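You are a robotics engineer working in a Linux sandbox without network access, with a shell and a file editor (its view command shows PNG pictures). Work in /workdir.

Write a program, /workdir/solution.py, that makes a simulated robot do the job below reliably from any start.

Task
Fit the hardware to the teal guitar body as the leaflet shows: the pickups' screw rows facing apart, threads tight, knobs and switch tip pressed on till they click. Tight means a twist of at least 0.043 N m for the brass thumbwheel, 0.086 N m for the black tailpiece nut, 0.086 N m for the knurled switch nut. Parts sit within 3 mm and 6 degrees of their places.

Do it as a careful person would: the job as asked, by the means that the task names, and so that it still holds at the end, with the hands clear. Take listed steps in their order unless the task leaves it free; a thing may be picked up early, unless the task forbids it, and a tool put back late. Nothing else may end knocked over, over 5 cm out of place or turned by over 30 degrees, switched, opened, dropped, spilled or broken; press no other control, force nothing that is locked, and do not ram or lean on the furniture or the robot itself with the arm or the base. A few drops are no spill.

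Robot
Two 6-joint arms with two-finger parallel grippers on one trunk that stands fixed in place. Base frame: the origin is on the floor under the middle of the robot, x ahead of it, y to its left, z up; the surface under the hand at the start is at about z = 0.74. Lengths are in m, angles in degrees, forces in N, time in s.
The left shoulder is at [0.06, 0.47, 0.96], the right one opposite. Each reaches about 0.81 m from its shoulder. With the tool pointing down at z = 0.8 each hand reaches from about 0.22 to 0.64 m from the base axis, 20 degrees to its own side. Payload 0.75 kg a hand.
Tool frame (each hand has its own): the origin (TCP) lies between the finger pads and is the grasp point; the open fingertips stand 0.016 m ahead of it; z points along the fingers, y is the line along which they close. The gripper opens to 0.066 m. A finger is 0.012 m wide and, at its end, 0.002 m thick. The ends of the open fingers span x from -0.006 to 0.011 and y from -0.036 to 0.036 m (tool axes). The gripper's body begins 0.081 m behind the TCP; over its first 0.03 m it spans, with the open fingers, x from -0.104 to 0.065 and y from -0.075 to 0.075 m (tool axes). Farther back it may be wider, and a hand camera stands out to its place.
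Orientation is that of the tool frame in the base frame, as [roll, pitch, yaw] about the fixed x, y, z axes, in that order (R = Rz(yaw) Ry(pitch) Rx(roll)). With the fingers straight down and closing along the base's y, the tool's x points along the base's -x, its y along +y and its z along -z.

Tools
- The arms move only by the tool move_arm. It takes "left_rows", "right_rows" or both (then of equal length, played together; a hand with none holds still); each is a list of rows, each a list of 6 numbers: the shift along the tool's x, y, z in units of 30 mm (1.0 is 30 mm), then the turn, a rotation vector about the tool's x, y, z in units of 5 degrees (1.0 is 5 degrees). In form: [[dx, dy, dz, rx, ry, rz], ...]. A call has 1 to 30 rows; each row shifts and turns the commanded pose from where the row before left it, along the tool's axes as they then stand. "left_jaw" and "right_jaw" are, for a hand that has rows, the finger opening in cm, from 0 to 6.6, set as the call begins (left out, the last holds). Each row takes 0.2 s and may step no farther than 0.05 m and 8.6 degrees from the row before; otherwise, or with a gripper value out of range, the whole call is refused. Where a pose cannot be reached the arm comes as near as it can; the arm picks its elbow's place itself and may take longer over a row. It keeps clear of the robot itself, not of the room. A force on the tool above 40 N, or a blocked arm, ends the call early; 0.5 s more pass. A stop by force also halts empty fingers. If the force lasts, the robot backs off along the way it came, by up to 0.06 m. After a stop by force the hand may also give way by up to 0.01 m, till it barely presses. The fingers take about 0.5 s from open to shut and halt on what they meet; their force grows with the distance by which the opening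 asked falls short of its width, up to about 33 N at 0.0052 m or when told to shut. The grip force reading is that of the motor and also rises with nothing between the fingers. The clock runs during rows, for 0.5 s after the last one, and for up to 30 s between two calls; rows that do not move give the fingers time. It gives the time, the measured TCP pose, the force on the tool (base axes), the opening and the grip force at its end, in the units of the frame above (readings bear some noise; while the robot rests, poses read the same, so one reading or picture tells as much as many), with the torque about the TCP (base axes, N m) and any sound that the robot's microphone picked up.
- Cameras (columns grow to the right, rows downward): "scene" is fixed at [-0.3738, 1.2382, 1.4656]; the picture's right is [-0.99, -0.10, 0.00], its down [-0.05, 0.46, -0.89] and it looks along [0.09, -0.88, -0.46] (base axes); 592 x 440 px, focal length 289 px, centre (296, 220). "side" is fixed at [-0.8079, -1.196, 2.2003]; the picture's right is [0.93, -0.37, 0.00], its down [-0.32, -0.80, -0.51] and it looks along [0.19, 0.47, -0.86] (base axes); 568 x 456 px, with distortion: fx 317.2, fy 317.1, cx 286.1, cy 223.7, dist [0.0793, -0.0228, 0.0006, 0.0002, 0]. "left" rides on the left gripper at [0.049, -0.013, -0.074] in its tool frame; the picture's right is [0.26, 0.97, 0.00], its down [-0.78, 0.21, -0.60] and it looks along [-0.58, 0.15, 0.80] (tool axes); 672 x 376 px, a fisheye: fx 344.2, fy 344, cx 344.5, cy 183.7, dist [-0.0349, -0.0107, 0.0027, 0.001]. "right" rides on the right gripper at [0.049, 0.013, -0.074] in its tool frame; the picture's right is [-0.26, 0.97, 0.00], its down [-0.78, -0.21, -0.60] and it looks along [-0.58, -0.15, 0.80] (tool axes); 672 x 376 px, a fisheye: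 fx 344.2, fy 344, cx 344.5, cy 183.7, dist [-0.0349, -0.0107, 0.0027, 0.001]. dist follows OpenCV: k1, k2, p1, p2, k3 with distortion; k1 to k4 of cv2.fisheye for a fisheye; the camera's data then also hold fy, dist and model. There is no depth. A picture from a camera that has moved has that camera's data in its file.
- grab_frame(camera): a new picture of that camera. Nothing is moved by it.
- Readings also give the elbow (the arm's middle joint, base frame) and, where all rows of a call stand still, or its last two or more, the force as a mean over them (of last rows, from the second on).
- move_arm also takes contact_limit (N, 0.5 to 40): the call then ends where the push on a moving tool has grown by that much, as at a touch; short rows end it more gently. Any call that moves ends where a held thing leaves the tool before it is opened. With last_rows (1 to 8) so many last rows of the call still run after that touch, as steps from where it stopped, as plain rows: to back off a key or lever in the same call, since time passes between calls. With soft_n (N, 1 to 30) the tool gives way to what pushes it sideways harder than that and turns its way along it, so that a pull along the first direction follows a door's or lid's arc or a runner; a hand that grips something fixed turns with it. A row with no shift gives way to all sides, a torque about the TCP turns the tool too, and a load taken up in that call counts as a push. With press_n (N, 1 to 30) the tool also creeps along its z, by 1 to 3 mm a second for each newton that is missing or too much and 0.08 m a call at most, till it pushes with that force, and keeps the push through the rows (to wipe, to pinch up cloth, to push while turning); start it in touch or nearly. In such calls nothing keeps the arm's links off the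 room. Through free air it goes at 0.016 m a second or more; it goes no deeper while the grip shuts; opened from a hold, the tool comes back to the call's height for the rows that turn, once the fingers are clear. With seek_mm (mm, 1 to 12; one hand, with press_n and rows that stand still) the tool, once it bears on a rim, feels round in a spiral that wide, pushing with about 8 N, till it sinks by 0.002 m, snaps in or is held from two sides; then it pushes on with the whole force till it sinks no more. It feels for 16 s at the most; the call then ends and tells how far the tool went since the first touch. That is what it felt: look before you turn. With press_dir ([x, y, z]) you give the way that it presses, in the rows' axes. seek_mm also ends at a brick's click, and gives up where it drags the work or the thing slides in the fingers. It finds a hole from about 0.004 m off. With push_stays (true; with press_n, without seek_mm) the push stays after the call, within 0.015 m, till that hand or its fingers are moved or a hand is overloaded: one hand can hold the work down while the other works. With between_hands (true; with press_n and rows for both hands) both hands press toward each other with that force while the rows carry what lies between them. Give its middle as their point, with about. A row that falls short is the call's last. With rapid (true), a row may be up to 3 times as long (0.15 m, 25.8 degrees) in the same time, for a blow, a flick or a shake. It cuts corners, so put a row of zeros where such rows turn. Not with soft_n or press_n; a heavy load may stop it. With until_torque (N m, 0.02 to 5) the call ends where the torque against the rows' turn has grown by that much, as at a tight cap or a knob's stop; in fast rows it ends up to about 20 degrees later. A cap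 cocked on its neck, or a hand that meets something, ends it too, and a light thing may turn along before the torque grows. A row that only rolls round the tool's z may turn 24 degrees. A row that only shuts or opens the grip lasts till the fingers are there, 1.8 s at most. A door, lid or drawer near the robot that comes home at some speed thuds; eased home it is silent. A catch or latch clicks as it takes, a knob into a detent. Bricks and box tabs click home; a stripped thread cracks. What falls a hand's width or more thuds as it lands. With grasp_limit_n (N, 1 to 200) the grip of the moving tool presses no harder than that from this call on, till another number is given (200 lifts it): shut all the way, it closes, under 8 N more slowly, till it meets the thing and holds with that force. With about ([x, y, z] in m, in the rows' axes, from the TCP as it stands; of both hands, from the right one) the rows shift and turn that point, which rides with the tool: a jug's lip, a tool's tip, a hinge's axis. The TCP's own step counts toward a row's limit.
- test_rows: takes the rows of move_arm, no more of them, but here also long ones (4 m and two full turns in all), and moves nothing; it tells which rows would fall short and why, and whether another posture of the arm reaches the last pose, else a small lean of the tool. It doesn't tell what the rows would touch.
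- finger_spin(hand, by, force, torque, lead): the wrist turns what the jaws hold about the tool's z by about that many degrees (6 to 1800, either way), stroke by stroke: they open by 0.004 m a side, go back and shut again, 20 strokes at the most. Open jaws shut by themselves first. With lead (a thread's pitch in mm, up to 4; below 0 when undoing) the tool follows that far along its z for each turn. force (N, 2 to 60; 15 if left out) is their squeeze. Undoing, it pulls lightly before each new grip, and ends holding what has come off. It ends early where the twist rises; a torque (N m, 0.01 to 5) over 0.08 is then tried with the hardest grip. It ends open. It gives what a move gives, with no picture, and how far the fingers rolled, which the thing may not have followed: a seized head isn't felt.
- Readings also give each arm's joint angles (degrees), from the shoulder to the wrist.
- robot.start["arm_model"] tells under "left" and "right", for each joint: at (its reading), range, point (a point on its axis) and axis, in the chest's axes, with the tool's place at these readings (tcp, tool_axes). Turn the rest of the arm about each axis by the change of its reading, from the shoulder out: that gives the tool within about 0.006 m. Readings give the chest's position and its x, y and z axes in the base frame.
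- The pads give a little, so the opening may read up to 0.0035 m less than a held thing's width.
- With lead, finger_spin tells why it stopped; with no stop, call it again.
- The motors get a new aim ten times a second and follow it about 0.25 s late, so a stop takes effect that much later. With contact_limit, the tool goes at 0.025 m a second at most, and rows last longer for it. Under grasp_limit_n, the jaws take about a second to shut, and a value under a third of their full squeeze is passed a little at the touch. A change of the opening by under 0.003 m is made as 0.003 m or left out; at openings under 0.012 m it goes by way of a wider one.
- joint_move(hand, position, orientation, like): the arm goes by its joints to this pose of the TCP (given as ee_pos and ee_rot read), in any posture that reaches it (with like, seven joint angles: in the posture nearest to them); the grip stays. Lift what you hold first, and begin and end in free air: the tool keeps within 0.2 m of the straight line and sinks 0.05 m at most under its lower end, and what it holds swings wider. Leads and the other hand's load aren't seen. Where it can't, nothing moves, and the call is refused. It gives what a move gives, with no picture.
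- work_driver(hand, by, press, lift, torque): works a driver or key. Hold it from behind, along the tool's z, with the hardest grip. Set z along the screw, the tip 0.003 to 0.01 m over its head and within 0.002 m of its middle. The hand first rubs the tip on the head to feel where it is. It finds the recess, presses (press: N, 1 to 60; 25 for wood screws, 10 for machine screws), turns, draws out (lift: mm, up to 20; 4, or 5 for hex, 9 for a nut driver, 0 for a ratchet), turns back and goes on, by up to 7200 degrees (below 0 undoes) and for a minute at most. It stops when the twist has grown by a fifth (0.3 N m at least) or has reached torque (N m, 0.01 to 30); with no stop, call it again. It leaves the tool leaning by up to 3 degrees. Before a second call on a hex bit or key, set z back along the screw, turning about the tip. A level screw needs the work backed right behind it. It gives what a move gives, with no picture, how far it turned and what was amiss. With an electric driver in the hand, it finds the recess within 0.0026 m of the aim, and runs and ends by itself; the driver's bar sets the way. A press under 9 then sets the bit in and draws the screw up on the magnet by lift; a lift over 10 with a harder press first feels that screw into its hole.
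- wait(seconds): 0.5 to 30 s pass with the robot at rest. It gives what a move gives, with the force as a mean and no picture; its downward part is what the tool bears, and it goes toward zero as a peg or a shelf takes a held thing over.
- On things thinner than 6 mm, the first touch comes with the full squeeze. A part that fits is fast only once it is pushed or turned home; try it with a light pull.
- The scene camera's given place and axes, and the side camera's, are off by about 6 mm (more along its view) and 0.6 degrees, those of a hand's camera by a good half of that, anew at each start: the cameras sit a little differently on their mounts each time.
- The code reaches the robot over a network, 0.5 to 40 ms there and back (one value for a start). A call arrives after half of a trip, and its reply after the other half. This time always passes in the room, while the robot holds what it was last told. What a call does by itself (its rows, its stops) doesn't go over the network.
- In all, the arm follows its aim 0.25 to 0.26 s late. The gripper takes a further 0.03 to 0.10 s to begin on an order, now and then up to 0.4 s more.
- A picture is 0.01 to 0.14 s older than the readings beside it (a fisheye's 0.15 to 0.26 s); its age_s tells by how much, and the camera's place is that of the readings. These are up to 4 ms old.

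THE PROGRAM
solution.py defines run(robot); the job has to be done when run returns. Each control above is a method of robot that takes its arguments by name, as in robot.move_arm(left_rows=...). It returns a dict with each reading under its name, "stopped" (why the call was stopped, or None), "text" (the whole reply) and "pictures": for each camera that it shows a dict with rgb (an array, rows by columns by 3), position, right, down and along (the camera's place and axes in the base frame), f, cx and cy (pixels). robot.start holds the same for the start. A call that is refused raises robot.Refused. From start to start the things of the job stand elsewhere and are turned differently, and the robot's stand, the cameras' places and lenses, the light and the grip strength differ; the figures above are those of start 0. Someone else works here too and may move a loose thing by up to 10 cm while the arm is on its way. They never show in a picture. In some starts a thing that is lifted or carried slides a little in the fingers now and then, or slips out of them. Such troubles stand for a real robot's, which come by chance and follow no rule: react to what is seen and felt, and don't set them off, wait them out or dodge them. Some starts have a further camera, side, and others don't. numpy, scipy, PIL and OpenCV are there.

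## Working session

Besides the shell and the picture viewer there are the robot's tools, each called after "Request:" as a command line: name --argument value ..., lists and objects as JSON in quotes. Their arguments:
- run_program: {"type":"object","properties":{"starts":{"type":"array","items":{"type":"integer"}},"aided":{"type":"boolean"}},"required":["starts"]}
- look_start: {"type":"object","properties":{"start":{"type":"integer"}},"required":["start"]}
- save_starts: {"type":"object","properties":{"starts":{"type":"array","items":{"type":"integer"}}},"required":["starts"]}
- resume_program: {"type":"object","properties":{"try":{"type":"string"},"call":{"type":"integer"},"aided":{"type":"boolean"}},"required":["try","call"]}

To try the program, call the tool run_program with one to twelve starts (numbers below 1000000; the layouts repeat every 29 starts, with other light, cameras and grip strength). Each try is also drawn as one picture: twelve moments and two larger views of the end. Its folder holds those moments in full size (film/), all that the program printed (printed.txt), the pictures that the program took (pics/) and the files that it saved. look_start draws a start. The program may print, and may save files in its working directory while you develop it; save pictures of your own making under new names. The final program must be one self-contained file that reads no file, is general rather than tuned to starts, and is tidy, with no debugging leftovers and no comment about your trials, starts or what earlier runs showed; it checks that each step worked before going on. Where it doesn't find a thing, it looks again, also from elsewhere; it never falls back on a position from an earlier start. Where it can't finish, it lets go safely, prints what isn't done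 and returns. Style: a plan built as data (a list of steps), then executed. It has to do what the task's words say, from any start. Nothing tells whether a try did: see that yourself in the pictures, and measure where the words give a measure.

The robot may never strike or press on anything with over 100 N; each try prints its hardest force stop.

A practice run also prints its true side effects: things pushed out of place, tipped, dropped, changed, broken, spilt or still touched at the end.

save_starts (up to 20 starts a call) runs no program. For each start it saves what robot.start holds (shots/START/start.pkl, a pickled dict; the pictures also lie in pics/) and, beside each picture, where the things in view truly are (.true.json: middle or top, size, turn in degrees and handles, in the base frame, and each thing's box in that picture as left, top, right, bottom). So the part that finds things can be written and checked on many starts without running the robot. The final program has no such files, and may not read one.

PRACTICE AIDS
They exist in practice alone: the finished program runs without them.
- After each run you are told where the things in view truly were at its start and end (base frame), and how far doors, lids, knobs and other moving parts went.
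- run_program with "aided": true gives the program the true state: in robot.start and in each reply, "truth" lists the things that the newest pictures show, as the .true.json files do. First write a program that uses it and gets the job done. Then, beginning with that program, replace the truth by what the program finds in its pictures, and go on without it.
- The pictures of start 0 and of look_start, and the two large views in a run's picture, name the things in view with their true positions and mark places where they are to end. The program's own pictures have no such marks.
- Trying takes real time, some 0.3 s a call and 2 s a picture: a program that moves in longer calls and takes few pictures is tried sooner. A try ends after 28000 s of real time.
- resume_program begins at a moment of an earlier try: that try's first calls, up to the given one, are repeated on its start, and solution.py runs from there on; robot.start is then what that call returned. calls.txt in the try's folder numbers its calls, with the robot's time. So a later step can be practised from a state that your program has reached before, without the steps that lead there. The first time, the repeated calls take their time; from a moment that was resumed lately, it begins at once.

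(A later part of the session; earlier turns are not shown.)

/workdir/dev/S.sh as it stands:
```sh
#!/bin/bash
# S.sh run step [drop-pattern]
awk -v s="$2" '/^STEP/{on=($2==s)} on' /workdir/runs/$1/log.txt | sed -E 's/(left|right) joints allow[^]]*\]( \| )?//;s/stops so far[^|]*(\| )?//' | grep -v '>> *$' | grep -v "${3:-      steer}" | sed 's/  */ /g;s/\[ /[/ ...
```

Request:
run_program --starts '[150,153,154,155,160,161,162,166,169,172]' --aided true

```text
start 150: the program ran to its end; ended at 2721 s after 1573 calls; force stops 1, the hardest at 40 N; side effects: none; picture: runs/032_start150/film.png
truly, at the start (base frame, m): teal guitar body middle [0.447, 0.027, 0.776], turned -90.0 degrees; covered pickup middle [0.315, 0.291, 0.752], turned -89.0 degrees; cream pickup ring middle [0.469, 0.316, 0.744], turned -89.0 degrees; covered pickup middle [0.339, 0.378, 0.752], turned -124.0 degrees; cream pickup ring middle [0.453, 0.403, 0.744], turned -11.0 degrees; six-saddle bridge middle [0.571, 0.364, 0.747], turned 60.0 degrees; chrome tailpiece middle [0.672, 0.383, 0.747], turned -135.0 degrees; cream control panel middle [0.308, -0.307, 0.756], turned -92.0 degrees; output jack middle [0.415, -0.236, 0.753], turned 79.0 degrees; round switch plate middle [0.7, -0.273, 0.741], turned -122.0 degrees; black pickguard middle [0.573, -0.277, 0.749], turned -90.0 degrees; brass thumbwheel middle [0.532, -0.467, 0.744], turned 46.0 degrees; black tailpiece nut middle [0.661, -0.21, 0.747], turned -112.0 degrees; brass thumbwheel middle [0.665, -0.379, 0.744], turned -40.0 degrees; black tailpiece nut middle [0.664, -0.335, 0.747], turned -179.0 degrees; chrome dome knob middle [0.254, -0.264, 0.75], turned -161.0 degrees
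truly, at the end (base frame, m): teal guitar body middle [0.447, 0.028, 0.776], turned -90.0 degrees; covered pickup middle [0.447, 0.037, 0.787], turned 91.0 degrees; cream pickup ring middle [0.449, -0.058, 0.791], turned 90.0 degrees; covered pickup middle [0.448, -0.058, 0.787], turned -89.0 degrees; cream pickup ring middle [0.448, 0.037, 0.791], turned 91.0 degrees; six-saddle bridge middle [0.447, 0.09, 0.804], turned 91.0 degrees; chrome tailpiece middle [0.446, 0.139, 0.796], turned 90.0 degrees; cream control panel middle [0.341, 0.114, 0.787], turned 98.0 degrees; output jack middle [0.415, 0.2, 0.784], turned 123.0 degrees; round switch plate middle [0.543, -0.118, 0.788], turned -57.0 degrees; black pickguard middle [0.367, -0.061, 0.795], turned -90.0 degrees; black tailpiece nut middle [0.487, 0.139, 0.803], turned -68.0 degrees; black tailpiece nut middle [0.405, 0.139, 0.803], turned -136.0 degrees; chrome dome knob middle [0.333, 0.17, 0.802], turned -139.0 degrees; chrome dome knob middle [0.338, 0.132, 0.802], turned 144.0 degrees; black machine head middle [0.331, -0.564, 0.763], turned -86.0 degrees
switch tip: the switch tip did not click
switch tip: the switch tip did not click
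switch tip: the switch tip did not click

start 153: the program ran to its end; ended at 2441 s after 1437 calls; force stops 1, the hardest at 40 N; side effects: none; picture: runs/032_start153/film.png
truly, at the start (base frame, m): teal guitar body middle [0.447, 0.027, 0.776], turned -90.0 degrees; covered pickup middle [0.308, 0.281, 0.752], turned -72.0 degrees; cream pickup ring middle [0.571, 0.395, 0.744], turned 79.0 degrees; covered pickup middle [0.331, 0.382, 0.752], turned 57.0 degrees; cream pickup ring middle [0.44, 0.337, 0.744], turned -165.0 degrees; six-saddle bridge middle [0.57, 0.301, 0.747], turned 79.0 degrees; chrome tailpiece middle [0.739, 0.348, 0.747], turned -24.0 degrees; cream control panel middle [0.311, -0.432, 0.756], turned 111.0 degrees; output jack middle [0.477, -0.458, 0.753], turned 86.0 degrees; round switch plate middle [0.696, -0.342, 0.741], turned -57.0 degrees; black pickguard middle [0.574, -0.268, 0.749], turned -95.0 degrees; brass thumbwheel middle [0.429, -0.424, 0.744], turned -180.0 degrees; black tailpiece nut middle [0.417, -0.221, 0.747], turned -79.0 degrees; brass thumbwheel middle [0.714, -0.407, 0.744], turned -46.0 degrees; black tailpiece nut middle [0.529, -0.471, 0.747], turned -82.0 degrees; chrome dome knob middle [0.354, -0.267, 0.75], turned 55.0 degrees
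truly, at the end (base frame, m): teal guitar body middle [0.447, 0.027, 0.776], turned -90.0 degrees; covered pickup middle [0.448, 0.036, 0.787], turned 90.0 degrees; cream pickup ring middle [0.448, -0.057, 0.791], turned -89.0 degrees; covered pickup middle [0.448, -0.057, 0.787], turned -90.0 degrees; cream pickup ring middle [0.448, 0.035, 0.791], turned -90.0 degrees; six-saddle bridge middle [0.447, 0.089, 0.804], turned 90.0 degrees; chrome tailpiece middle [0.448, 0.139, 0.796], turned 90.0 degrees; cream control panel middle [0.342, 0.114, 0.787], turned 98.0 degrees; output jack middle [0.418, 0.198, 0.784], turned 151.0 degrees; round switch plate middle [0.543, -0.12, 0.788], turned 27.0 degrees; black pickguard middle [0.366, -0.061, 0.795], turned -90.0 degrees; brass thumbwheel middle [0.485, 0.088, 0.793], turned -109.0 degrees; black tailpiece nut middle [0.488, 0.138, 0.803], turned -54.0 degrees; brass thumbwheel middle [0.411, 0.088, 0.793], turned 26.0 degrees; black tailpiece nut middle [0.406, 0.138, 0.803], turned -27.0 degrees; chrome dome knob middle [0.339, 0.132, 0.802], turned 86.0 degrees
neck pickup: the right arm was stopped on its way: stopped in row 22 (right hand): the held thing left the tool; the commanded pose is now the measured one
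bridge: the fingers did not get around the bridge
bridge: the left arm was stopped on its way: stopped in row 7 (left hand): the held thing left the tool; the commanded pose is now the measured one
switch plate: the switch plate is not in the fingers

start 154: the program ran to its end; ended at 2126 s after 1261 calls; force stops 0; side effects: none; picture: runs/032_start154/film.png
truly, at the start (base frame, m): teal guitar body middle [0.447, 0.027, 0.776], turned -90.0 degrees; covered pickup middle [0.303, 0.296, 0.752], turned -63.0 degrees; cream pickup ring middle [0.425, 0.334, 0.744], turned 112.0 degrees; covered pickup middle [0.295, 0.406, 0.752], turned -161.0 degrees; cream pickup ring middle [0.466, 0.425, 0.744], turned -84.0 degrees; six-saddle bridge middle [0.614, 0.316, 0.747], turned 91.0 degrees; cream control panel middle [0.298, -0.292, 0.756], turned -83.0 degrees; output jack middle [0.465, -0.229, 0.753], turned -121.0 degrees; round switch plate middle [0.634, -0.394, 0.741], turned -95.0 degrees; black pickguard middle [0.573, -0.277, 0.749], turned -90.0 degrees; brass thumbwheel middle [0.41, -0.403, 0.744], turned -65.0 degrees; black tailpiece nut middle [0.359, -0.462, 0.747], turned -64.0 degrees; brass thumbwheel middle [0.688, -0.246, 0.744], turned 52.0 degrees; chrome dome knob middle [0.408, -0.254, 0.75], turned -133.0 degrees; chrome dome knob middle [0.28, -0.402, 0.75], turned 117.0 degrees; chrome dome knob middle [0.405, -0.302, 0.75], turned -15.0 degrees
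truly, at the end (base frame, m): teal guitar body middle [0.448, 0.028, 0.776], turned -90.0 degrees; covered pickup middle [0.45, -0.057, 0.787], turned -89.0 degrees; cream pickup ring middle [0.45, 0.037, 0.791], turned 91.0 degrees; covered pickup middle [0.449, 0.036, 0.787], turned 91.0 degrees; cream pickup ring middle [0.45, -0.056, 0.791], turned 91.0 degrees; six-saddle bridge middle [0.449, 0.09, 0.804], turned 90.0 degrees; chrome tailpiece middle [0.448, 0.14, 0.796], turned -90.0 degrees; cream control panel middle [0.343, 0.113, 0.787], turned 98.0 degrees; output jack middle [0.418, 0.198, 0.784], turned -75.0 degrees; black pickguard middle [0.368, -0.061, 0.795], turned -90.0 degrees; brass thumbwheel middle [0.486, 0.089, 0.793], turned 0.0 degrees; black tailpiece nut middle [0.489, 0.139, 0.803], turned 0.0 degrees; black tailpiece nut middle [0.407, 0.138, 0.803], turned 16.0 degrees; chrome dome knob middle [0.335, 0.169, 0.802], turned 119.0 degrees; chrome dome knob middle [0.34, 0.132, 0.802], turned 55.0 degrees; black machine head middle [0.331, -0.564, 0.763], turned -86.0 degrees
control panel: the control panel does not sit in its place
knob 1: the knob is not where it was

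start 155: the program ran to its end; ended at 2426 s after 1439 calls; force stops 1, the hardest at 40 N; side effects: none; picture: runs/032_start155/film.png
truly, at the start (base frame, m): teal guitar body middle [0.447, 0.027, 0.776], turned -90.0 degrees; covered pickup middle [0.651, 0.293, 0.752], turned 85.0 degrees; cream pickup ring middle [0.469, 0.304, 0.744], turned 171.0 degrees; covered pickup middle [0.307, 0.338, 0.752], turned 117.0 degrees; cream pickup ring middle [0.539, 0.405, 0.744], turned 100.0 degrees; six-saddle bridge middle [0.359, 0.268, 0.747], turned -97.0 degrees; chrome tailpiece middle [0.652, 0.402, 0.747], turned -52.0 degrees; cream control panel middle [0.27, -0.309, 0.756], turned 87.0 degrees; output jack middle [0.345, -0.235, 0.753], turned -90.0 degrees; round switch plate middle [0.477, -0.286, 0.741], turned -114.0 degrees; black pickguard middle [0.556, -0.277, 0.749], turned -91.0 degrees; brass thumbwheel middle [0.352, -0.304, 0.744], turned -68.0 degrees; black tailpiece nut middle [0.705, -0.259, 0.747], turned 178.0 degrees; brass thumbwheel middle [0.687, -0.401, 0.744], turned 174.0 degrees; black tailpiece nut middle [0.51, -0.396, 0.747], turned -56.0 degrees; chrome dome knob middle [0.304, -0.429, 0.75], turned 36.0 degrees
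truly, at the end (base frame, m): teal guitar body middle [0.45, 0.027, 0.776], turned -89.0 degrees; covered pickup middle [0.453, -0.058, 0.787], turned -89.0 degrees; cream pickup ring middle [0.452, 0.035, 0.791], turned -89.0 degrees; covered pickup middle [0.451, 0.035, 0.787], turned 91.0 degrees; cream pickup ring middle [0.454, -0.058, 0.791], turned -88.0 degrees; chrome tailpiece middle [0.448, 0.137, 0.796], turned -89.0 degrees; cream control panel middle [0.343, 0.11, 0.787], turned -81.0 degrees; output jack middle [0.418, 0.196, 0.784], turned -51.0 degrees; round switch plate middle [0.548, -0.119, 0.788], turned -22.0 degrees; black pickguard middle [0.372, -0.064, 0.795], turned -89.0 degrees; black tailpiece nut middle [0.408, 0.136, 0.803], turned -143.0 degrees; black tailpiece nut middle [0.49, 0.138, 0.803], turned -10.0 degrees; chrome dome knob middle [0.334, 0.167, 0.802], turned 125.0 degrees; chrome dome knob middle [0.34, 0.129, 0.802], turned -92.0 degrees; black machine head middle [0.331, -0.564, 0.763], turned -86.0 degrees; black machine head middle [0.331, -0.622, 0.763], turned -93.0 degrees
pickup ring 2: the left arm was stopped on its way: stopped in row 14 (left hand): the held thing left the tool; the commanded pose is now the measured one
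switch plate: the switch plate does not sit in its place
switch nut: the fingers did not get around the switch nut
switch tip: the switch tip lies badly in the fingers

start 160: the program ran to its end; ended at 2823 s after 1625 calls; force stops 1, the hardest at 40 N; side effects: none; picture: runs/032_start160/film.png
truly, at the start (base frame, m): teal guitar body middle [0.444, -0.023, 0.776], turned -91.0 degrees; covered pickup middle [0.288, 0.256, 0.752], turned -172.0 degrees; cream pickup ring middle [0.422, 0.27, 0.744], turned 1.0 degrees; covered pickup middle [0.344, 0.345, 0.752], turned -92.0 degrees; cream pickup ring middle [0.507, 0.277, 0.744], turned 88.0 degrees; six-saddle bridge middle [0.615, 0.303, 0.747], turned -158.0 degrees; chrome tailpiece middle [0.687, 0.313, 0.747], turned -11.0 degrees; cream control panel middle [0.312, -0.359, 0.756], turned -88.0 degrees; output jack middle [0.431, -0.286, 0.753], turned -66.0 degrees; round switch plate middle [0.535, -0.436, 0.741], turned -79.0 degrees; black pickguard middle [0.576, -0.335, 0.749], turned -94.0 degrees; brass thumbwheel middle [0.412, -0.384, 0.744], turned 121.0 degrees; black tailpiece nut middle [0.488, -0.484, 0.747], turned -37.0 degrees; brass thumbwheel middle [0.41, -0.504, 0.744], turned 15.0 degrees; black tailpiece nut middle [0.707, -0.351, 0.747], turned -98.0 degrees; chrome dome knob middle [0.547, -0.497, 0.75], turned -104.0 degrees
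truly, at the end (base frame, m): teal guitar body middle [0.446, -0.024, 0.776], turned -90.0 degrees; covered pickup middle [0.446, -0.015, 0.787], turned 90.0 degrees; cream pickup ring middle [0.446, -0.015, 0.791], turned -91.0 degrees; covered pickup middle [0.445, -0.108, 0.787], turned -90.0 degrees; cream pickup ring middle [0.446, -0.109, 0.791], turned -91.0 degrees; six-saddle bridge middle [0.447, 0.037, 0.804], turned -91.0 degrees; chrome tailpiece middle [0.447, 0.087, 0.796], turned 89.0 degrees; cream control panel middle [0.341, 0.062, 0.787], turned -82.0 degrees; output jack middle [0.417, 0.147, 0.784], turned -23.0 degrees; round switch plate middle [0.54, -0.171, 0.788], turned -37.0 degrees; black pickguard middle [0.365, -0.112, 0.795], turned -91.0 degrees; brass thumbwheel middle [0.41, 0.037, 0.793], turned 171.0 degrees; brass thumbwheel middle [0.484, 0.037, 0.793], turned 92.0 degrees; chrome dome knob middle [0.338, 0.081, 0.802], turned -41.0 degrees; chrome dome knob middle [0.344, 0.043, 0.802], turned -85.0 degrees; chrome dome knob middle [0.349, 0.006, 0.802], turned -149.0 degrees
tailpiece nut 1: the tailpiece nut would not go into its place
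knob 4: the knob is not where it was
switch nut: the switch nut would not go into its place
switch tip: the switch tip did not click
switch tip: the switch tip lies badly in the fingers

start 161: the program ran to its end; ended at 3633 s after 2091 calls; force stops 0; side effects: none; picture: runs/032_start161/film.png
truly, at the start (base frame, m): teal guitar body middle [0.447, 0.077, 0.776], turned -90.0 degrees; covered pickup middle [0.388, 0.415, 0.752], turned -82.0 degrees; cream pickup ring middle [0.678, 0.454, 0.744], turned -115.0 degrees; covered pickup middle [0.31, 0.432, 0.752], turned -177.0 degrees; cream pickup ring middle [0.538, 0.375, 0.744], turned 142.0 degrees; six-saddle bridge middle [0.508, 0.472, 0.747], turned -83.0 degrees; chrome tailpiece middle [0.712, 0.355, 0.747], turned 72.0 degrees; cream control panel middle [0.346, -0.241, 0.756], turned -84.0 degrees; output jack middle [0.661, -0.273, 0.753], turned 162.0 degrees; round switch plate middle [0.63, -0.351, 0.741], turned -83.0 degrees; black pickguard middle [0.573, -0.227, 0.749], turned -90.0 degrees; brass thumbwheel middle [0.493, -0.373, 0.744], turned -61.0 degrees; black tailpiece nut middle [0.496, -0.3, 0.747], turned 102.0 degrees; brass thumbwheel middle [0.441, -0.194, 0.744], turned 117.0 degrees; black tailpiece nut middle [0.636, -0.146, 0.747], turned -48.0 degrees; chrome dome knob middle [0.439, -0.32, 0.75], turned 72.0 degrees
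truly, at the end (base frame, m): teal guitar body middle [0.426, 0.074, 0.776], turned -97.0 degrees; covered pickup middle [0.417, -0.011, 0.787], turned -97.0 degrees; cream pickup ring middle [0.418, -0.01, 0.791], turned -97.0 degrees; covered pickup middle [0.429, 0.082, 0.787], turned 83.0 degrees; cream pickup ring middle [0.428, 0.082, 0.791], turned 84.0 degrees; six-saddle bridge middle [0.434, 0.134, 0.804], turned -97.0 degrees; chrome tailpiece middle [0.441, 0.183, 0.796], turned 82.0 degrees; cream control panel middle [0.333, 0.171, 0.787], turned -89.0 degrees; output jack middle [0.418, 0.246, 0.784], turned -142.0 degrees; round switch plate middle [0.568, -0.067, 0.744], turned 18.0 degrees; black pickguard middle [0.336, -0.004, 0.795], turned -97.0 degrees; black tailpiece nut middle [0.482, 0.178, 0.803], turned 141.0 degrees; brass thumbwheel middle [0.471, 0.129, 0.793], turned -179.0 degrees; amber switch tip middle [0.542, -0.051, 0.752], turned 150.0 degrees; black machine head middle [0.331, -0.514, 0.763], turned -86.0 degrees; black machine head middle [0.331, -0.572, 0.763], turned -93.0 degrees
switch plate: the switch plate is not in the fingers
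switch plate: the switch plate is not where it was
switch plate: the switch plate is not where it was
switch plate: the switch plate is not where it was
switch nut: the fingers lost the switch nut
switch tip: the switch tip lies badly in the fingers
switch tip: the switch tip did not click
switch tip: the switch tip did not click
switch tip: the switch tip did not click

start 162: the program ran to its end; ended at 3034 s after 1766 calls; force stops 0; side effects: none; picture: runs/032_start162/film.png
truly, at the start (base frame, m): teal guitar body middle [0.447, 0.077, 0.776], turned -90.0 degrees; covered pickup middle [0.342, 0.377, 0.752], turned 40.0 degrees; cream pickup ring middle [0.476, 0.354, 0.744], turned -151.0 degrees; covered pickup middle [0.677, 0.384, 0.752], turned 177.0 degrees; cream pickup ring middle [0.457, 0.448, 0.744], turned -89.0 degrees; six-saddle bridge middle [0.571, 0.39, 0.747], turned 16.0 degrees; chrome tailpiece middle [0.647, 0.235, 0.747], turned -180.0 degrees; cream control panel middle [0.377, -0.177, 0.756], turned -171.0 degrees; output jack middle [0.367, -0.292, 0.753], turned 172.0 degrees; round switch plate middle [0.64, -0.361, 0.741], turned -100.0 degrees; black pickguard middle [0.573, -0.227, 0.749], turned -90.0 degrees; black tailpiece nut middle [0.51, -0.191, 0.747], turned 138.0 degrees; black tailpiece nut middle [0.664, -0.242, 0.747], turned 25.0 degrees; chrome dome knob middle [0.318, -0.325, 0.75], turned -179.0 degrees; chrome dome knob middle [0.319, -0.374, 0.75], turned -46.0 degrees; chrome dome knob middle [0.394, -0.381, 0.75], turned -104.0 degrees
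truly, at the end (base frame, m): teal guitar body middle [0.429, 0.077, 0.776], turned -97.0 degrees; covered pickup middle [0.431, 0.086, 0.787], turned 83.0 degrees; cream pickup ring middle [0.42, -0.007, 0.791], turned 84.0 degrees; covered pickup middle [0.42, -0.007, 0.787], turned -97.0 degrees; cream pickup ring middle [0.432, 0.086, 0.791], turned -97.0 degrees; six-saddle bridge middle [0.437, 0.138, 0.804], turned 84.0 degrees; chrome tailpiece middle [0.442, 0.188, 0.796], turned 83.0 degrees; cream control panel middle [0.335, 0.174, 0.787], turned 91.0 degrees; output jack middle [0.419, 0.25, 0.784], turned -30.0 degrees; round switch plate middle [0.506, -0.079, 0.788], turned 81.0 degrees; black pickguard middle [0.339, -0.002, 0.795], turned -97.0 degrees; brass thumbwheel middle [0.4, 0.142, 0.793], turned 7.0 degrees; black tailpiece nut middle [0.483, 0.183, 0.803], turned 179.0 degrees; brass thumbwheel middle [0.473, 0.133, 0.793], turned 168.0 degrees; black tailpiece nut middle [0.402, 0.192, 0.803], turned 48.0 degrees; chrome dome knob middle [0.334, 0.231, 0.802], turned -142.0 degrees
thumbwheel 2: the fingers did not get around the thumbwheel
thumbwheel 2: the thumbwheel is not in the fingers
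thumbwheel 2: the thumbwheel is not in the fingers
output jack: the left arm was stopped on its way: stopped in row 12 (left hand): the held thing left the tool; the commanded pose is now the measured one
output jack: no arm can bring the output jack to its place
switch plate: the right arm was stopped on its way: stopped in row 12 (right hand): the held thing left the tool; the commanded pose is now the measured one

start 166: the program ran to its end; ended at 3073 s after 1790 calls; force stops 3, the hardest at 40 N; side effects: none; picture: runs/032_start166/film.png
truly, at the start (base frame, m): teal guitar body middle [0.447, 0.027, 0.776], turned -90.0 degrees; covered pickup middle [0.278, 0.308, 0.752], turned -176.0 degrees; cream pickup ring middle [0.452, 0.295, 0.744], turned -177.0 degrees; covered pickup middle [0.295, 0.397, 0.752], turned -75.0 degrees; cream pickup ring middle [0.475, 0.401, 0.744], turned 111.0 degrees; six-saddle bridge middle [0.578, 0.327, 0.747], turned 40.0 degrees; chrome tailpiece middle [0.655, 0.347, 0.747], turned 6.0 degrees; cream control panel middle [0.405, -0.276, 0.756], turned 8.0 degrees; output jack middle [0.452, -0.474, 0.753], turned 15.0 degrees; round switch plate middle [0.572, -0.389, 0.749], turned -81.0 degrees; black pickguard middle [0.573, -0.277, 0.749], turned -90.0 degrees; brass thumbwheel middle [0.522, -0.473, 0.744], turned -9.0 degrees; black tailpiece nut middle [0.708, -0.264, 0.747], turned 168.0 degrees; brass thumbwheel middle [0.27, -0.25, 0.744], turned 67.0 degrees; black tailpiece nut middle [0.387, -0.334, 0.747], turned -75.0 degrees; chrome dome knob middle [0.38, -0.439, 0.75], turned 87.0 degrees
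truly, at the end (base frame, m): teal guitar body middle [0.451, 0.027, 0.776], turned -89.0 degrees; covered pickup middle [0.451, 0.036, 0.787], turned 91.0 degrees; cream pickup ring middle [0.452, 0.036, 0.791], turned -89.0 degrees; covered pickup middle [0.453, -0.057, 0.787], turned -89.0 degrees; cream pickup ring middle [0.453, -0.057, 0.791], turned -89.0 degrees; six-saddle bridge middle [0.45, 0.088, 0.804], turned 91.0 degrees; chrome tailpiece middle [0.449, 0.138, 0.796], turned -89.0 degrees; cream control panel middle [0.344, 0.111, 0.787], turned -81.0 degrees; output jack middle [0.418, 0.198, 0.784], turned 95.0 degrees; round switch plate middle [0.548, -0.119, 0.788], turned 59.0 degrees; black pickguard middle [0.371, -0.063, 0.795], turned -89.0 degrees; knurled switch nut middle [0.548, -0.118, 0.792], turned 72.0 degrees; amber switch tip middle [0.548, -0.118, 0.812], turned 60.0 degrees; black machine head middle [0.331, -0.564, 0.763], turned -86.0 degrees; black machine head middle [0.331, -0.622, 0.763], turned -93.0 degrees; black machine head middle [0.331, -0.676, 0.763], turned -88.0 degrees
switch plate: the switch plate does not sit in its place
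switch plate: the switch plate is not in the fingers
switch plate: the switch plate is not in the fingers
switch plate: the switch plate is not in the fingers
switch plate: the switch plate is not in the fingers
switch tip: the switch tip did not click
switch tip: the switch tip is not where it was
switch tip: the switch tip lies badly in the fingers
switch tip: the switch tip did not click

start 169: the program ran to its end; ended at 2094 s after 1247 calls; force stops 0; side effects: none; picture: runs/032_start169/film.png
truly, at the start (base frame, m): teal guitar body middle [0.447, 0.027, 0.776], turned -90.0 degrees; covered pickup middle [0.32, 0.316, 0.752], turned -95.0 degrees; cream pickup ring middle [0.423, 0.296, 0.744], turned -175.0 degrees; covered pickup middle [0.286, 0.422, 0.752], turned 174.0 degrees; cream pickup ring middle [0.468, 0.396, 0.744], turned -74.0 degrees; six-saddle bridge middle [0.565, 0.284, 0.747], turned 75.0 degrees; chrome tailpiece middle [0.727, 0.38, 0.747], turned 57.0 degrees; cream control panel middle [0.312, -0.291, 0.756], turned -88.0 degrees; output jack middle [0.433, -0.323, 0.753], turned -33.0 degrees; round switch plate middle [0.468, -0.401, 0.741], turned -97.0 degrees; black pickguard middle [0.573, -0.277, 0.749], turned -90.0 degrees; brass thumbwheel middle [0.49, -0.302, 0.744], turned -14.0 degrees; black tailpiece nut middle [0.716, -0.207, 0.747], turned 162.0 degrees; brass thumbwheel middle [0.518, -0.257, 0.744], turned 1.0 degrees; black tailpiece nut middle [0.298, -0.404, 0.747], turned 23.0 degrees; chrome dome knob middle [0.374, -0.332, 0.75], turned -153.0 degrees
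truly, at the end (base frame, m): teal guitar body middle [0.447, 0.028, 0.776], turned -90.0 degrees; covered pickup middle [0.448, -0.056, 0.787], turned -90.0 degrees; cream pickup ring middle [0.449, 0.036, 0.791], turned -90.0 degrees; covered pickup middle [0.448, 0.037, 0.787], turned 90.0 degrees; cream pickup ring middle [0.449, -0.057, 0.791], turned 90.0 degrees; six-saddle bridge middle [0.447, 0.089, 0.804], turned 90.0 degrees; chrome tailpiece middle [0.447, 0.14, 0.796], turned 90.0 degrees; cream control panel middle [0.34, 0.114, 0.787], turned 98.0 degrees; output jack middle [0.416, 0.199, 0.784], turned 23.0 degrees; round switch plate middle [0.543, -0.118, 0.788], turned -65.0 degrees; black pickguard middle [0.367, -0.061, 0.795], turned -90.0 degrees; brass thumbwheel middle [0.484, 0.089, 0.793], turned 29.0 degrees; black tailpiece nut middle [0.406, 0.139, 0.803], turned 177.0 degrees; brass thumbwheel middle [0.41, 0.089, 0.793], turned 50.0 degrees; black tailpiece nut middle [0.488, 0.139, 0.803], turned 25.0 degrees; chrome dome knob middle [0.332, 0.17, 0.802], turned -109.0 degrees

start 172: the program ran to its end; ended at 2554 s after 1519 calls; force stops 0; side effects: none; picture: runs/032_start172/film.png
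truly, at the start (base frame, m): teal guitar body middle [0.497, -0.023, 0.776], turned -90.0 degrees; covered pickup middle [0.357, 0.268, 0.752], turned 17.0 degrees; cream pickup ring middle [0.526, 0.259, 0.744], turned -83.0 degrees; covered pickup middle [0.355, 0.364, 0.752], turned -132.0 degrees; cream pickup ring middle [0.459, 0.363, 0.744], turned -49.0 degrees; six-saddle bridge middle [0.624, 0.261, 0.747], turned -24.0 degrees; chrome tailpiece middle [0.701, 0.203, 0.747], turned 174.0 degrees; cream control panel middle [0.346, -0.349, 0.756], turned -95.0 degrees; output jack middle [0.716, -0.335, 0.753], turned -102.0 degrees; round switch plate middle [0.563, -0.463, 0.741], turned -52.0 degrees; black pickguard middle [0.605, -0.319, 0.749], turned -91.0 degrees; brass thumbwheel middle [0.308, -0.138, 0.744], turned 95.0 degrees; black tailpiece nut middle [0.531, -0.331, 0.747], turned 48.0 degrees; brass thumbwheel middle [0.578, -0.409, 0.744], turned 161.0 degrees; black tailpiece nut middle [0.356, -0.464, 0.747], turned 180.0 degrees; chrome dome knob middle [0.701, -0.254, 0.75], turned -35.0 degrees
truly, at the end (base frame, m): teal guitar body middle [0.495, -0.026, 0.776], turned -90.0 degrees; covered pickup middle [0.496, -0.018, 0.787], turned 90.0 degrees; cream pickup ring middle [0.497, -0.11, 0.791], turned 90.0 degrees; covered pickup middle [0.497, -0.111, 0.787], turned -90.0 degrees; cream pickup ring middle [0.497, -0.018, 0.791], turned -89.0 degrees; six-saddle bridge middle [0.496, 0.034, 0.804], turned -90.0 degrees; chrome tailpiece middle [0.495, 0.085, 0.796], turned -90.0 degrees; cream control panel middle [0.39, 0.06, 0.787], turned 98.0 degrees; output jack middle [0.466, 0.144, 0.784], turned -20.0 degrees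; black pickguard middle [0.415, -0.116, 0.795], turned -90.0 degrees; brass thumbwheel middle [0.533, 0.035, 0.793], turned 117.0 degrees; black tailpiece nut middle [0.455, 0.084, 0.803], turned 87.0 degrees; brass thumbwheel middle [0.459, 0.034, 0.793], turned -161.0 degrees; black tailpiece nut middle [0.537, 0.085, 0.803], turned -167.0 degrees; chrome dome knob middle [0.392, 0.041, 0.802], turned 10.0 degrees; chrome dome knob middle [0.398, 0.003, 0.802], turned -160.0 degrees
neck pickup: the right arm was stopped on its way: stopped in row 6 (right hand): the held thing left the tool; the commanded pose is now the measured one
thumbwheel 1: the fingers lost the thumbwheel
pickguard: the pickguard is not in the fingers
pickguard: the fingers did not get around the pickguard
pickguard: the fingers did not get around the pickguard
pickguard: the fingers did not get around the pickguard
pickguard: the fingers did not get around the pickguard
pickguard: the fingers did not get around the pickguard
switch plate: the switch plate is not in the fingers
```

```bash
cd /workdir; for d in runs/032_start*; do echo "== $d: $(grep -E '^END' $d/log.txt)"; awk '/^STEP/{s=$2} /^TROUBLE|^FAILED|^BUG/{printf "[%s] %s; ", s, substr($0,9,44)}' $d/log.txt | sed 's/ t[0-9]* #[^;]*//g;s/the //g'; echo; done
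```

```text
== runs/032_start150: END fails [] t2721
[19] switch tip did not click; [19] switch tip did not click; [19] switch tip did not click; 
== runs/032_start153: END fails [] t2441
[1] right arm was stopped on its way: stoppe; [6] fingers did not get around bridge t8; [6] left arm was stopped on its way: stopped; [17] switch plate is not in fingers t2106; 
== runs/032_start154: END fails [] t2126
[11] control panel does not sit in its place ; [12] knob is not where it was; 
== runs/032_start155: END fails [] t2426
[3] left arm was stopped on its way: stopped; [17] switch plate does not sit in its place t; [18] fingers did not get around switch nu; [19] switch tip lies badly in fingers t23; 
== runs/032_start160: END fails [] t2823
[8] tailpiece nut would not go into its plac; [15] knob is not where it was; [18] switch nut would not go into its place t; [19] switch tip did not click; [19] switch tip lies badly in fingers t26; 
== runs/032_start161: END fails [17, 19] t3632
[17] switch plate is not in fingers t2292; [17] switch plate is not where it was; [17] switch plate is not where it was; [17] switch plate is not where it was; [17] 7 a switch plate is nowhere to be seen; [18] fingers lost switch nut; [19] switch tip lies badly in fingers t29; [19] switch tip did not click; [19] switch tip did not click; [19] switch tip did not click; [19] 9 a switch tip is nowhere to be seen; 
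== runs/032_start162: END fails [] t3034
[5] fingers did not get around thumbwhee; [5] thumbwheel is not in fingers; [5] thumbwheel is not in fingers; [10] left arm was stopped on its way: stopped; [10] no arm can bring output jack to its plac; [17] right arm was stopped on its way: stoppe; 
== runs/032_start166: END fails [] t3073
[17] switch plate does not sit in its place t; [17] switch plate is not in fingers t1956; [17] switch plate is not in fingers t1990; [17] switch plate is not in fingers t2016; [17] switch plate is not in fingers t2047; [19] switch tip did not click; [19] switch tip is not where it was; [19] switch tip lies badly in fingers t27; [19] switch tip did not click; 
== runs/032_start169: END fails [] t2094

== runs/032_start172: END fails [] t2554
[1] right arm was stopped on its way: stoppe; [4] fingers lost thumbwheel; [16] pickguard is not in fingers; [16] fingers did not get around pickguard; [16] fingers did not get around pickguard; [16] fingers did not get around pickguard; [16] fingers did not get around pickguard; [16] fingers did not get around pickguard; [17] switch plate is not in fingers t2220; 
```

```bash
cd /workdir; dev/S.sh 032_start161 17 '      steer\|    body\|  spot' | head -70
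```

```text
STEP 17 switch plate t2228
 shove [-0.27 0.67 -0.31] t2239 #1260 gap 10.0 ff 0 F [4. 3. -3.] 
 shove [3.22 -2.66 0.23] t2241 #1262 gap 9.2 ff 0 F [22. 15. -7.] 
 shove [3.55 -3.55 0.96] t2243 #1264 gap 9.7 ff 0 F [20. 8. -4.] 
 shove [2.76 -1.54 1.62] t2245 #1266 gap 9.2 ff 0 F [20. 4. -2.] 
 shove [1.07 0.5 2.31] t2247 #1268 gap 9.5 ff 0 F [22. 12. -4.] 
 shove [0.45 1.1 2.8] t2249 #1270 gap 9.7 ff 0 F [23. 10. -2.] 
 shove [2.42 0.76 2.99] t2251 #1272 gap 9.7 ff 0 F [23. 11. 0.] 
 leg right last cost 1.7 lean 6 t2255 #1275 gap 65.9 ff 0 F [-14. -20. -4.] 
 inspect p133 switch plate [0.7 0.2 3. 0. -0.2 -0.] 103/103
 at [-0.78 -0.23 -0.82 -0.05 0.14 -0.04] t2267 #1284 gap 49.7 ff 0 F [19. 3. 6.] 
 shut [-0.82 3.57 -0.81 -0.02 0.06 0.27] t2270 #1286 gap 32.7 ff 26 F [-12. -2. 4.] 
 in hand p134 switch plate [0.2 -0. -0.9 0.1 -1.7 -0.] 75/87
 in hand p135 switch plate [0.2 0.1 -0.8 -0. -1.1 -0.] 75/87
 over [0.36 2.05 15.01 1.13 -0.08 -0.25] t2282 #1296 gap 32.4 ff 26 F [20. 17. 6.] 
 in [0.55 2.44 14.88 1.83 -0.07 -0.3] t2284 #1298 gap 32.4 ff 25 F [2. 1. 10.] 
 #1300 >> the right tool went since the first touch: [-0.0002, -0.0007, -0.0032] | stopped in row 2 (right hand): the held thing left the tool
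 seek [0.76 1.54 11.67 1.93 -0.07 -0.32] t2291 #1301 gap 0.0 ff 18 F [8. 6. 0.] 

TROUBLE the switch plate is not in the fingers t2292 #1302 gap 0.0 ff 18 F [3. 2. -3.] 
 relocated p139 switch plate [5.9 9.7 7.3 8.5 -16.6 -0.2] 24/206
 leg right relay cost 11.1 lean 21 t2322 #1317 gap 65.6 ff 0 F [-19. -15. -3.] 
 inspect p143 switch plate [5.2 -3.7 0.3 -0. -0. 0.] 8/103

TROUBLE the switch plate is not where it was t2330 #1319 gap 65.6 ff 0 F [1. 0. 6.] 
 leg right last cost 8.2 lean 23 t2340 #1325 gap 65.6 ff 0 F [-4. -2. 3.] 
 inspect p146 switch plate [5.9 0.3 12.6 -2.9 34. -7.] 32/103

TROUBLE the switch plate is not where it was t2347 #1327 gap 65.6 ff 0 F [2. 1. 4.] 
 leg right relay cost 15.0 lean 22 t2415 #1380 gap 65.6 ff 0 F [11. 3. -2.] 
 inspect p171 switch plate [5.2 -1. 7.4 -3. 35. 1.2] 32/103

TROUBLE the switch plate is not where it was t2443 #1383 gap 65.6 ff 0 F [2. 2. 5.] 
FAILED 17 a switch plate is nowhere to be seen
 truth []
== saved 17 call 1509
```

```bash
cd /workdir; for n in 150 153 154 155 160 162 166 169 172; do echo "=== $n"; dev/S.sh 032_start$n 17 '      steer\|    body\|  spot\| shove\|saved\|^STEP\|^$' | sed 's/ t[0-9]* #/ #/;s/switch plate //;s/the right tool went since the first touch/went/' | cut -c1-130 | head -52; done
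```

```text
=== 150
 leg right last cost 8.1 lean 23 #1121 gap 65.5 ff 0 F [10. 14. -3.] 
 inspect p124 [0.5 -0. -1.4 -0. -0. 0.] 103/103
 at [0.42 0.05 -0.27 -0.12 0.06 -0.53] #1127 gap 49.6 ff 0 F [-24. -6. 6.] 
 shut [1.35 0.33 0.12 -0.22 0.26 -0.53] #1129 gap 30.4 ff 22 F [-9. -1. 6.] 
 in hand p125 [0.7 0. -0.5 0. -0.3 0.] 78/83
 in hand p126 [0.6 0. -0.2 0. -1.4 -0.] 76/83
 over [-0.33 0.2 12.06 -0.11 0.69 0.31] #1138 gap 30.4 ff 22 F [-15. -15. 1.] 
 in [-0.25 -0.25 6.74 -0.01 0.78 0.37] #1140 gap 30.4 ff 22 F [8. 7. 2.] 
 down [-0.19 0.05 2.02 0.1 0.87 0.23] #1141 gap 30.4 ff 22 F [-14. -14. 3.] 
 released p127 [0.6 1.3 -1.2 0.1 0.3 -0.] 91/103
 truth [([147.0, 96.0, 1.0], [0, 2], -178.0, 0)]
=== 153
 leg right last cost 5.2 lean 18 #1246 gap 66.0 ff 0 F [10. 15. -3.] 
 inspect p150 [1.2 0.5 -0.7 0. -0. 0.] 103/103
 at [-0.12 0.94 0.04 0.3 -0.67 -0.29] #1254 gap 49.9 ff 0 F [22. 5. -0.] 
 shut [1.28 0.95 -1.39 0.07 -0.26 -0.19] #1256 gap 0.0 ff 25 F [25. 3. 0.] 
TROUBLE the is not in the fingers #1256 gap 0.0 ff 25 F [25. 3. 0.] 
 leg right last cost 6.3 lean 18 #1261 gap 66.0 ff 0 F [32. 6. -0.] 
 inspect p152 [1.1 0.9 -0.9 0. -0. -0.] 103/103
 leg right last cost 7.0 lean 23 #1263 gap 66.0 ff 0 F [8. 1. 5.] 
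 inspect p153 [0. 0.2 -1. 0. 0. -0.] 103/103
 at [0.81 -0.2 0.37 0.05 0.01 -0.18] #1270 gap 49.9 ff 0 F [23. 4. 1.] 
 shut [0.49 0.55 0.45 -0.05 0.01 -0.18] #1272 gap 30.4 ff 33 F [13. 2. 1.] 
 in hand p154 [2.5 0.1 0.4 0. 1.2 0.] 79/84
 in hand p155 [2.5 0.1 0.4 0. -1.3 0.] 79/83
 over [0.04 0.08 11.99 0.14 0.23 -0.1] #1280 gap 30.4 ff 33 F [16. 8. -3.] 
 in [0.05 -0.18 6.92 -0.07 0.77 -0.45] #1281 gap 30.4 ff 33 F [16. 8. -0.] 
 down [0.52 -0.91 1.47 -0.38 0.94 0.06] #1284 gap 30.4 ff 33 F [-20. -8. -0.] 
 released p156 [0.5 -1.1 -0.9 0. 0.1 0.] 96/103
 truth [([146.0, 96.0, 1.0], [0, 2], 25.0, 0)]
=== 154
 leg right last cost 1.5 lean 6 #1085 gap 66.0 ff 0 F [10. 14. -3.] 
 inspect p139 [0.9 0. 1.3 -0. -0. 0.] 102/103
 at [-1.22 -0.02 -1.39 -0.09 -0.29 0.37] #1094 gap 50.0 ff 1 F [10. 0. 6.] 
 shut [-1.2 -2.28 -1.26 0.09 -0.51 0.2] #1096 gap 30.3 ff 33 F [16. -0. 5.] 
 in hand p140 [-2.4 -0. -1.1 0. -1.1 -0.] 80/83
 in hand p141 [-2.3 -0. -1. -0.1 -0.6 0.] 73/82
 over [0.23 0.08 12.3 -0.08 -0.19 0.06] #1101 gap 30.3 ff 33 F [5. 4. 5.] 
 in [0.29 1.62 8.77 -0.37 -0.19 0.1] #1105 gap 30.3 ff 33 F [18. 13. 8.] 
 #1107 >> went: [-0.0018, -0.0014, -0.0085] | stopped in row 2 (right hand): it sank and bears again, or is held from two sides
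 seek [0.56 -0.14 0.54 0.52 0.09 -0.1] #1108 gap 30.3 ff 33 F [1. 1. 1.] 
 down [0.32 -0.34 3.23 0.31 0.1 -0.15] #1110 gap 30.3 ff 33 F [-12. -10. -4.] 
 released p143 [-0. -1.6 1.1 0.2 -0.1 0.] 87/103
 truth [([146.0, 95.0, 1.0], [0, 2], -76.0, 0)]
=== 155
 leg right last cost 1.2 lean 6 #1149 gap 66.0 ff 0 F [10. 14. -3.] 
 inspect p129 [1.4 0. 0.6 -0. -0.1 -0.] 103/103
 at [-0.67 -0.72 -0.3 0.11 -0.08 -0.02] #1154 gap 49.9 ff 0 F [-14. -7. 8.] 
 shut [-2.32 2.27 -0.11 -0. -0.38 -0.23] #1156 gap 32.6 ff 33 F [-10. -5. 7.] 
 in hand p130 [-0.2 0.1 -0.6 0.1 -1. -0.] 79/86
 in hand p131 [-0.2 0.1 -0.2 0.1 -0.6 -0.] 74/87
 over [0.22 0.39 13.2 0.44 -0.38 0.33] #1163 gap 32.6 ff 32 F [-21. -16. -0.] 
 in [0.26 0.99 10.05 -0.76 -0.45 0.3] #1167 gap 32.6 ff 33 F [-29. -22. 2.] 
 #1169 >> went: [0.0003, 0.0001, -0.0071] | stopped in row 2 (right hand): it sank and bears again, or is held from two sides
 seek [0.45 1.93 3.26 0.03 -0.67 0.5] #1170 gap 30.6 ff 33 F [17. 13. 4.] 
 down [0.3 1.91 3.35 0.03 -0.67 0.5] #1171 gap 30.6 ff 33 F [23. 18. -4.] 
 released p133 [-0.9 -4.1 -0.5 0.7 -0.3 0.] 89/103
 released p134 [-0.9 -3.7 -1.1 0.9 -0.8 -0.] 177/206
TROUBLE the does not sit in its place #1178 gap 66.0 ff 0 F [-21. -14. -0.] 
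 relocated p137 [-1.5 -1.3 -4.7 0.5 3.6 0.1] 113/206
 truth [([147.0, 96.0, 1.0], [0, 2], -120.0, 0)]
=== 160
 leg right last cost 0.0 lean 0 #1209 gap 66.1 ff 0 F [10. 12. -4.] 
 inspect p142 [1.4 0.5 0.2 -0. -0. -0.] 103/103
 at [-0.71 -0.66 -0.43 0.16 -0.85 0.13] #1217 gap 50.2 ff 0 F [4. -2. 1.] 
 shut [-0.51 1.16 -0.31 0.17 -0.81 0.43] #1219 gap 32.8 ff 25 F [8. 0. 5.] 
 in hand p143 [0.1 0. -0.4 0.1 -0.1 -0.] 84/87
 in hand p144 [0.1 0.1 -0.2 0.1 -1. -0.] 76/87
 over [-0.34 0.18 12.63 0.05 0.25 -0.31] #1226 gap 32.8 ff 25 F [-21. -15. 1.] 
 in [-0.24 1.15 7.12 0.05 0.24 -0.25] #1230 gap 32.8 ff 25 F [12. 8. 4.] 
 down [0.08 0.35 5.1 0.05 0.23 -0.3] #1233 gap 32.6 ff 24 F [-3. -3. 7.] 
 released p145 [0.7 -2.3 1.5 0.2 -0.3 0.] 92/103
 released p146 [1.3 -1.3 -2.2 1.1 0.5 0.] 145/206
 truth [([147.0, 96.0, 1.0], [0, 2], -50.0, 0)]
=== 162
 leg right last cost 1.0 lean 6 #1562 gap 65.7 ff 0 F [-17. -22. -5.] 
 inspect p241 [-0.8 -0.5 1. -0. -0.1 0.] 103/103
 at [-0.24 0.1 -0.32 0.01 -0.13 0.7] #1568 gap 49.7 ff 0 F [11. 2. -1.] 
 shut [0.47 1.26 -0.28 -0.03 -0.12 0.4] #1570 gap 30.4 ff 23 F [2. -0. 1.] 
 in hand p242 [-0.1 0. -0.5 -0. 0.1 -0.] 78/82
 #1572 >> stopped in row 12 (right hand): the held thing left the tool
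TROUBLE the right arm was stopped on its way: stopped in row 12 (right hand): the held thing left the tool
 leg right last cost 0.9 lean 6 #1577 gap 65.9 ff 0 F [-25. -11. -4.] 
 inspect p244 [-0.3 0.4 1. 0. -0. 0.] 103/103
 at [-0.2 -0.73 -0.15 0. 0.36 0.71] #1583 gap 49.8 ff 0 F [24. 5. -4.] 
 shut [0.09 3.31 -0.2 0.11 0.35 0.71] #1585 gap 30.7 ff 23 F [6. 2. 1.] 
 in hand p245 [0.4 -0. -0.6 0. -0.8 -0.] 80/83
 in hand p246 [0.4 0. -0.4 0. -0.5 -0.] 73/83
 over [0.1 0.25 12.8 -0.32 -0.01 -0.23] #1592 gap 30.7 ff 23 F [4. 2. 4.] 
 in [-0.2 0.88 9.05 0.18 0.09 -0.09] #1596 gap 30.5 ff 23 F [-1. 0. 6.] 
 #1598 >> went: [-0.0011, -0.0027, -0.0062] | stopped in row 2 (right hand): it sank and bears again, or is held from two sides
 seek [1. -1.71 2.58 -0.41 0.5 -0.44] #1599 gap 30.5 ff 23 F [16. 13. 5.] 
 down [1.07 -1.77 2.78 -0.41 0.5 -0.44] #1600 gap 30.5 ff 23 F [4. 3. -5.] 
 released p248 [0.4 -1. -0.2 0.5 0.1 0.] 91/103
 truth [([148.0, 95.0, 1.0], [0, 2], -71.0, 0)]
=== 166
 leg right last cost 1.7 lean 12 #1141 gap 66.0 ff 0 F [11. 17. -3.] 
 inspect p128 [-0. -1.3 3.8 -0.1 -0.2 -0.] 100/103
 at [0.59 -0.19 -0.67 -0.1 0.02 0.23] #1147 gap 49.9 ff 0 F [-16. -4. 6.] 
 shut [-1.16 -4.98 -1.03 0.4 -0.32 0.34] #1149 gap 32.9 ff 32 F [-13. -5. 10.] 
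 in hand p129 [-0.4 -0. -0.7 0.1 -2.4 -0.] 63/87
 in hand p130 [-0.2 0. -1.3 -0.1 -0.8 0.] 71/87
 over [-0.1 0.41 12.73 0.48 -0.26 0.07] #1158 gap 32.9 ff 33 F [-10. -7. -3.] 
 in [0.73 1.89 8.41 1.77 -0.39 -0.26] #1162 gap 32.9 ff 32 F [18. 11. 6.] 
 down [0.5 2.24 8.13 2.17 -0.38 -0.3] #1164 gap 32.9 ff 33 F [2. 0. 9.] 
 #1167 >> went: [-0.0011, 0.0007, -0.002] | stopped in row 2 (right hand): it sank and bears again, or is held from two sides
 seek [-1.08 1.75 6.37 1.86 -0.1 -0.03] #1168 gap 32.9 ff 33 F [-15. -11. -0.] 
 down [-1.21 2.49 5.7 2.97 -0.14 0.01] #1172 gap 32.9 ff 33 F [14. 14. 5.] 
 released p132 [-1.3 -2.5 -0.9 0.2 -0.2 0.] 89/103
 released p133 [-1.2 -1.9 -1.6 0.6 -1. 0.] 172/206
TROUBLE the does not sit in its place #1179 gap 65.7 ff 0 F [-21. -16. -2.] 
 relocated p136 [-1.3 0.3 -3.5 3. -3.5 -0.1] 109/206
 leg right relay cost 25.1 lean 25 #1186 gap 65.7 ff 0 F [7. 4. -4.] 
 inspect p137 [4. -1.4 5.6 -2.4 3.4 0.4] 88/103
 at [-0.13 -0.3 0.06 -0.42 0.25 0.34] #1191 gap 49.9 ff 0 F [12. 8. 1.] 
 shut [0.41 -0.98 1.06 -0.15 -0.07 -0.09] #1193 gap 10.9 ff 34 F [23. 13. 5.] 
TROUBLE the is not in the fingers #1193 gap 10.9 ff 34 F [23. 13. 5.] 
 relocated p140 [-0.7 1.6 -4.1 6.1 -0.2 -1.1] 133/206
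 leg right relay cost 25.8 lean 26 #1202 gap 66.0 ff 0 F [3. 1. 4.] 
 inspect p141 [-0.8 -1.6 5.1 -5.9 -0.3 0.1] 81/103
 at [-0.68 0.56 -1.04 0.03 0.21 0.13] #1212 gap 49.9 ff 0 F [-4. -4. 1.] 
 shut [1.94 1.24 2.09 0.2 0.25 0.25] #1214 gap 10.9 ff 33 F [8. 9. 3.] 
TROUBLE the is not in the fingers #1214 gap 10.9 ff 33 F [8. 9. 3.] 
 relocated p144 [-1.7 -0.5 -3.6 2.8 3.3 -0.] 134/206
 leg right relay cost 29.2 lean 33 #1223 gap 66.0 ff 0 F [23. 17. -2.] 
 inspect p145 [-0. 0.6 2.3 -0. -0.1 0.] 82/103
 at [-0.26 -0.1 0.14 -0.72 0.09 -0.82] #1229 gap 49.9 ff 0 F [11. 13. -2.] 
 shut [-0.22 -0.9 -0.88 -0.55 0.23 -0.05] #1231 gap 10.2 ff 33 F [0. 3. 4.] 
TROUBLE the is not in the fingers #1231 gap 10.2 ff 33 F [0. 3. 4.] 
 relocated p148 [1.7 1.1 -3.6 -1.9 -3.5 -0.] 131/206
 leg right relay cost 29.2 lean 33 #1240 gap 66.0 ff 0 F [-7. -7. 2.] 
 inspect p149 [0.1 -0.4 2.1 -0. 0.1 0.] 78/103
 at [0.06 -0.08 -0.2 -0.69 0.21 -0.3] #1247 gap 49.9 ff 0 F [-18. -22. 3.] 
 shut [0.06 -0.81 -0.65 -0.54 0.31 -0.] #1249 gap 10.2 ff 33 F [-1. 1. 5.] 
TROUBLE the is not in the fingers #1249 gap 10.2 ff 33 F [-1. 1. 5.] 
 relocated p152 [1.6 1. -3.2 -3.6 -1.4 0.8] 123/206
 truth [([147.0, 95.0, 1.0], [0, 2], -65.0, 0)]
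=== 169
 leg right last cost 1.1 lean 6 #1082 gap 65.4 ff 0 F [10. 13. -4.] 
 inspect p123 [-1.8 0.2 -0.7 -0. 0.1 0.] 102/103
 at [-0.27 0.18 0.42 -0.12 0.2 -0.] #1086 gap 49.3 ff 0 F [-11. -1. 6.] 
 shut [-1.05 -2.49 0.31 0.18 0.08 0.] #1088 gap 30.4 ff 33 F [-8. -2. 6.] 
 in hand p124 [-1.5 0. -0.1 0.1 -0.4 -0.] 82/83
 in hand p125 [-1.3 0.1 -0. -0.1 -0.6 0.] 71/84
 over [0.01 -2.04 9.1 -0.3 -0.08 0.03] #1098 gap 30.4 ff 33 F [11. 7. 0.] 
 in [-0.2 0.21 7.48 -0.09 -0.17 0.02] #1101 gap 30.4 ff 33 F [-20. -14. -0.] 
 down [-0.25 0.27 2.81 -0.4 -0.08 0.03] #1103 gap 30.4 ff 32 F [-24. -17. 3.] 
 released p126 [-0.2 -1. 0.6 0.4 0.1 0.] 85/103
 truth [([147.0, 96.0, 1.0], [0, 2], -76.0, 0)]
=== 172
 leg right last cost 2.0 lean 12 #1308 gap 65.9 ff 0 F [-1. -1. -10.] 
 inspect p158 [1. 0.6 -0.2 -0.1 -0. -0.] 103/103
 at [0.32 -0.11 -0.27 -0.13 0.01 -0.62] #1315 gap 50.0 ff 0 F [-9. -2. -0.] 
 shut [-3.47 -0.07 -1.02 -0.21 -0.59 -0.51] #1317 gap 0.0 ff 22 F [-1. 0. 5.] 
TROUBLE the is not in the fingers #1317 gap 0.0 ff 22 F [-1. 0. 5.] 
 leg right last cost 2.0 lean 12 #1322 gap 65.9 ff 0 F [-21. 0. -2.] 
 inspect p160 [-0. -0.2 -0.1 -0.1 -0. -0.] 100/103
 at [-0.84 0.27 -0.46 0.45 0.27 0.49] #1329 gap 50.0 ff 0 F [15. 0. 2.] 
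 shut [-1.69 -3.9 -0.27 0.43 -0.47 0.35] #1331 gap 30.4 ff 33 F [9. -1. 6.] 
 in hand p161 [-4.8 -0. -0.6 -0.1 -0.2 0.] 64/79
 at [-1.04 -0.22 -0.5 0.27 -0.89 0.25] #1339 gap 41.6 ff 0 F [2. -1. 3.] 
 shut [-0.95 -0.54 -0.45 0.58 -0.98 0.18] #1341 gap 30.4 ff 33 F [4. -0. 6.] 
 in hand p162 [-0.4 -0. -0.6 0.2 0.8 -0.] 66/84
 in hand p163 [-0.2 0. -0.4 0.1 -0.9 -0.] 57/85
 over [0.1 1.49 14.85 -0.11 0.16 -0.61] #1351 gap 30.4 ff 33 F [-24. -14. 1.] 
 in [-0.35 0.86 7.7 -0.12 -0.07 -0.64] #1355 gap 30.4 ff 33 F [8. 5. 6.] 
 down [-0.11 0.24 1.95 0.07 -0.11 -0.75] #1357 gap 30.4 ff 33 F [6. 4. 5.] 
 released p164 [0.9 -0.9 1. 0.3 -0.3 0.] 77/103
 truth [([147.0, 96.0, 1.0], [0, 2], -86.0, 0)]
```

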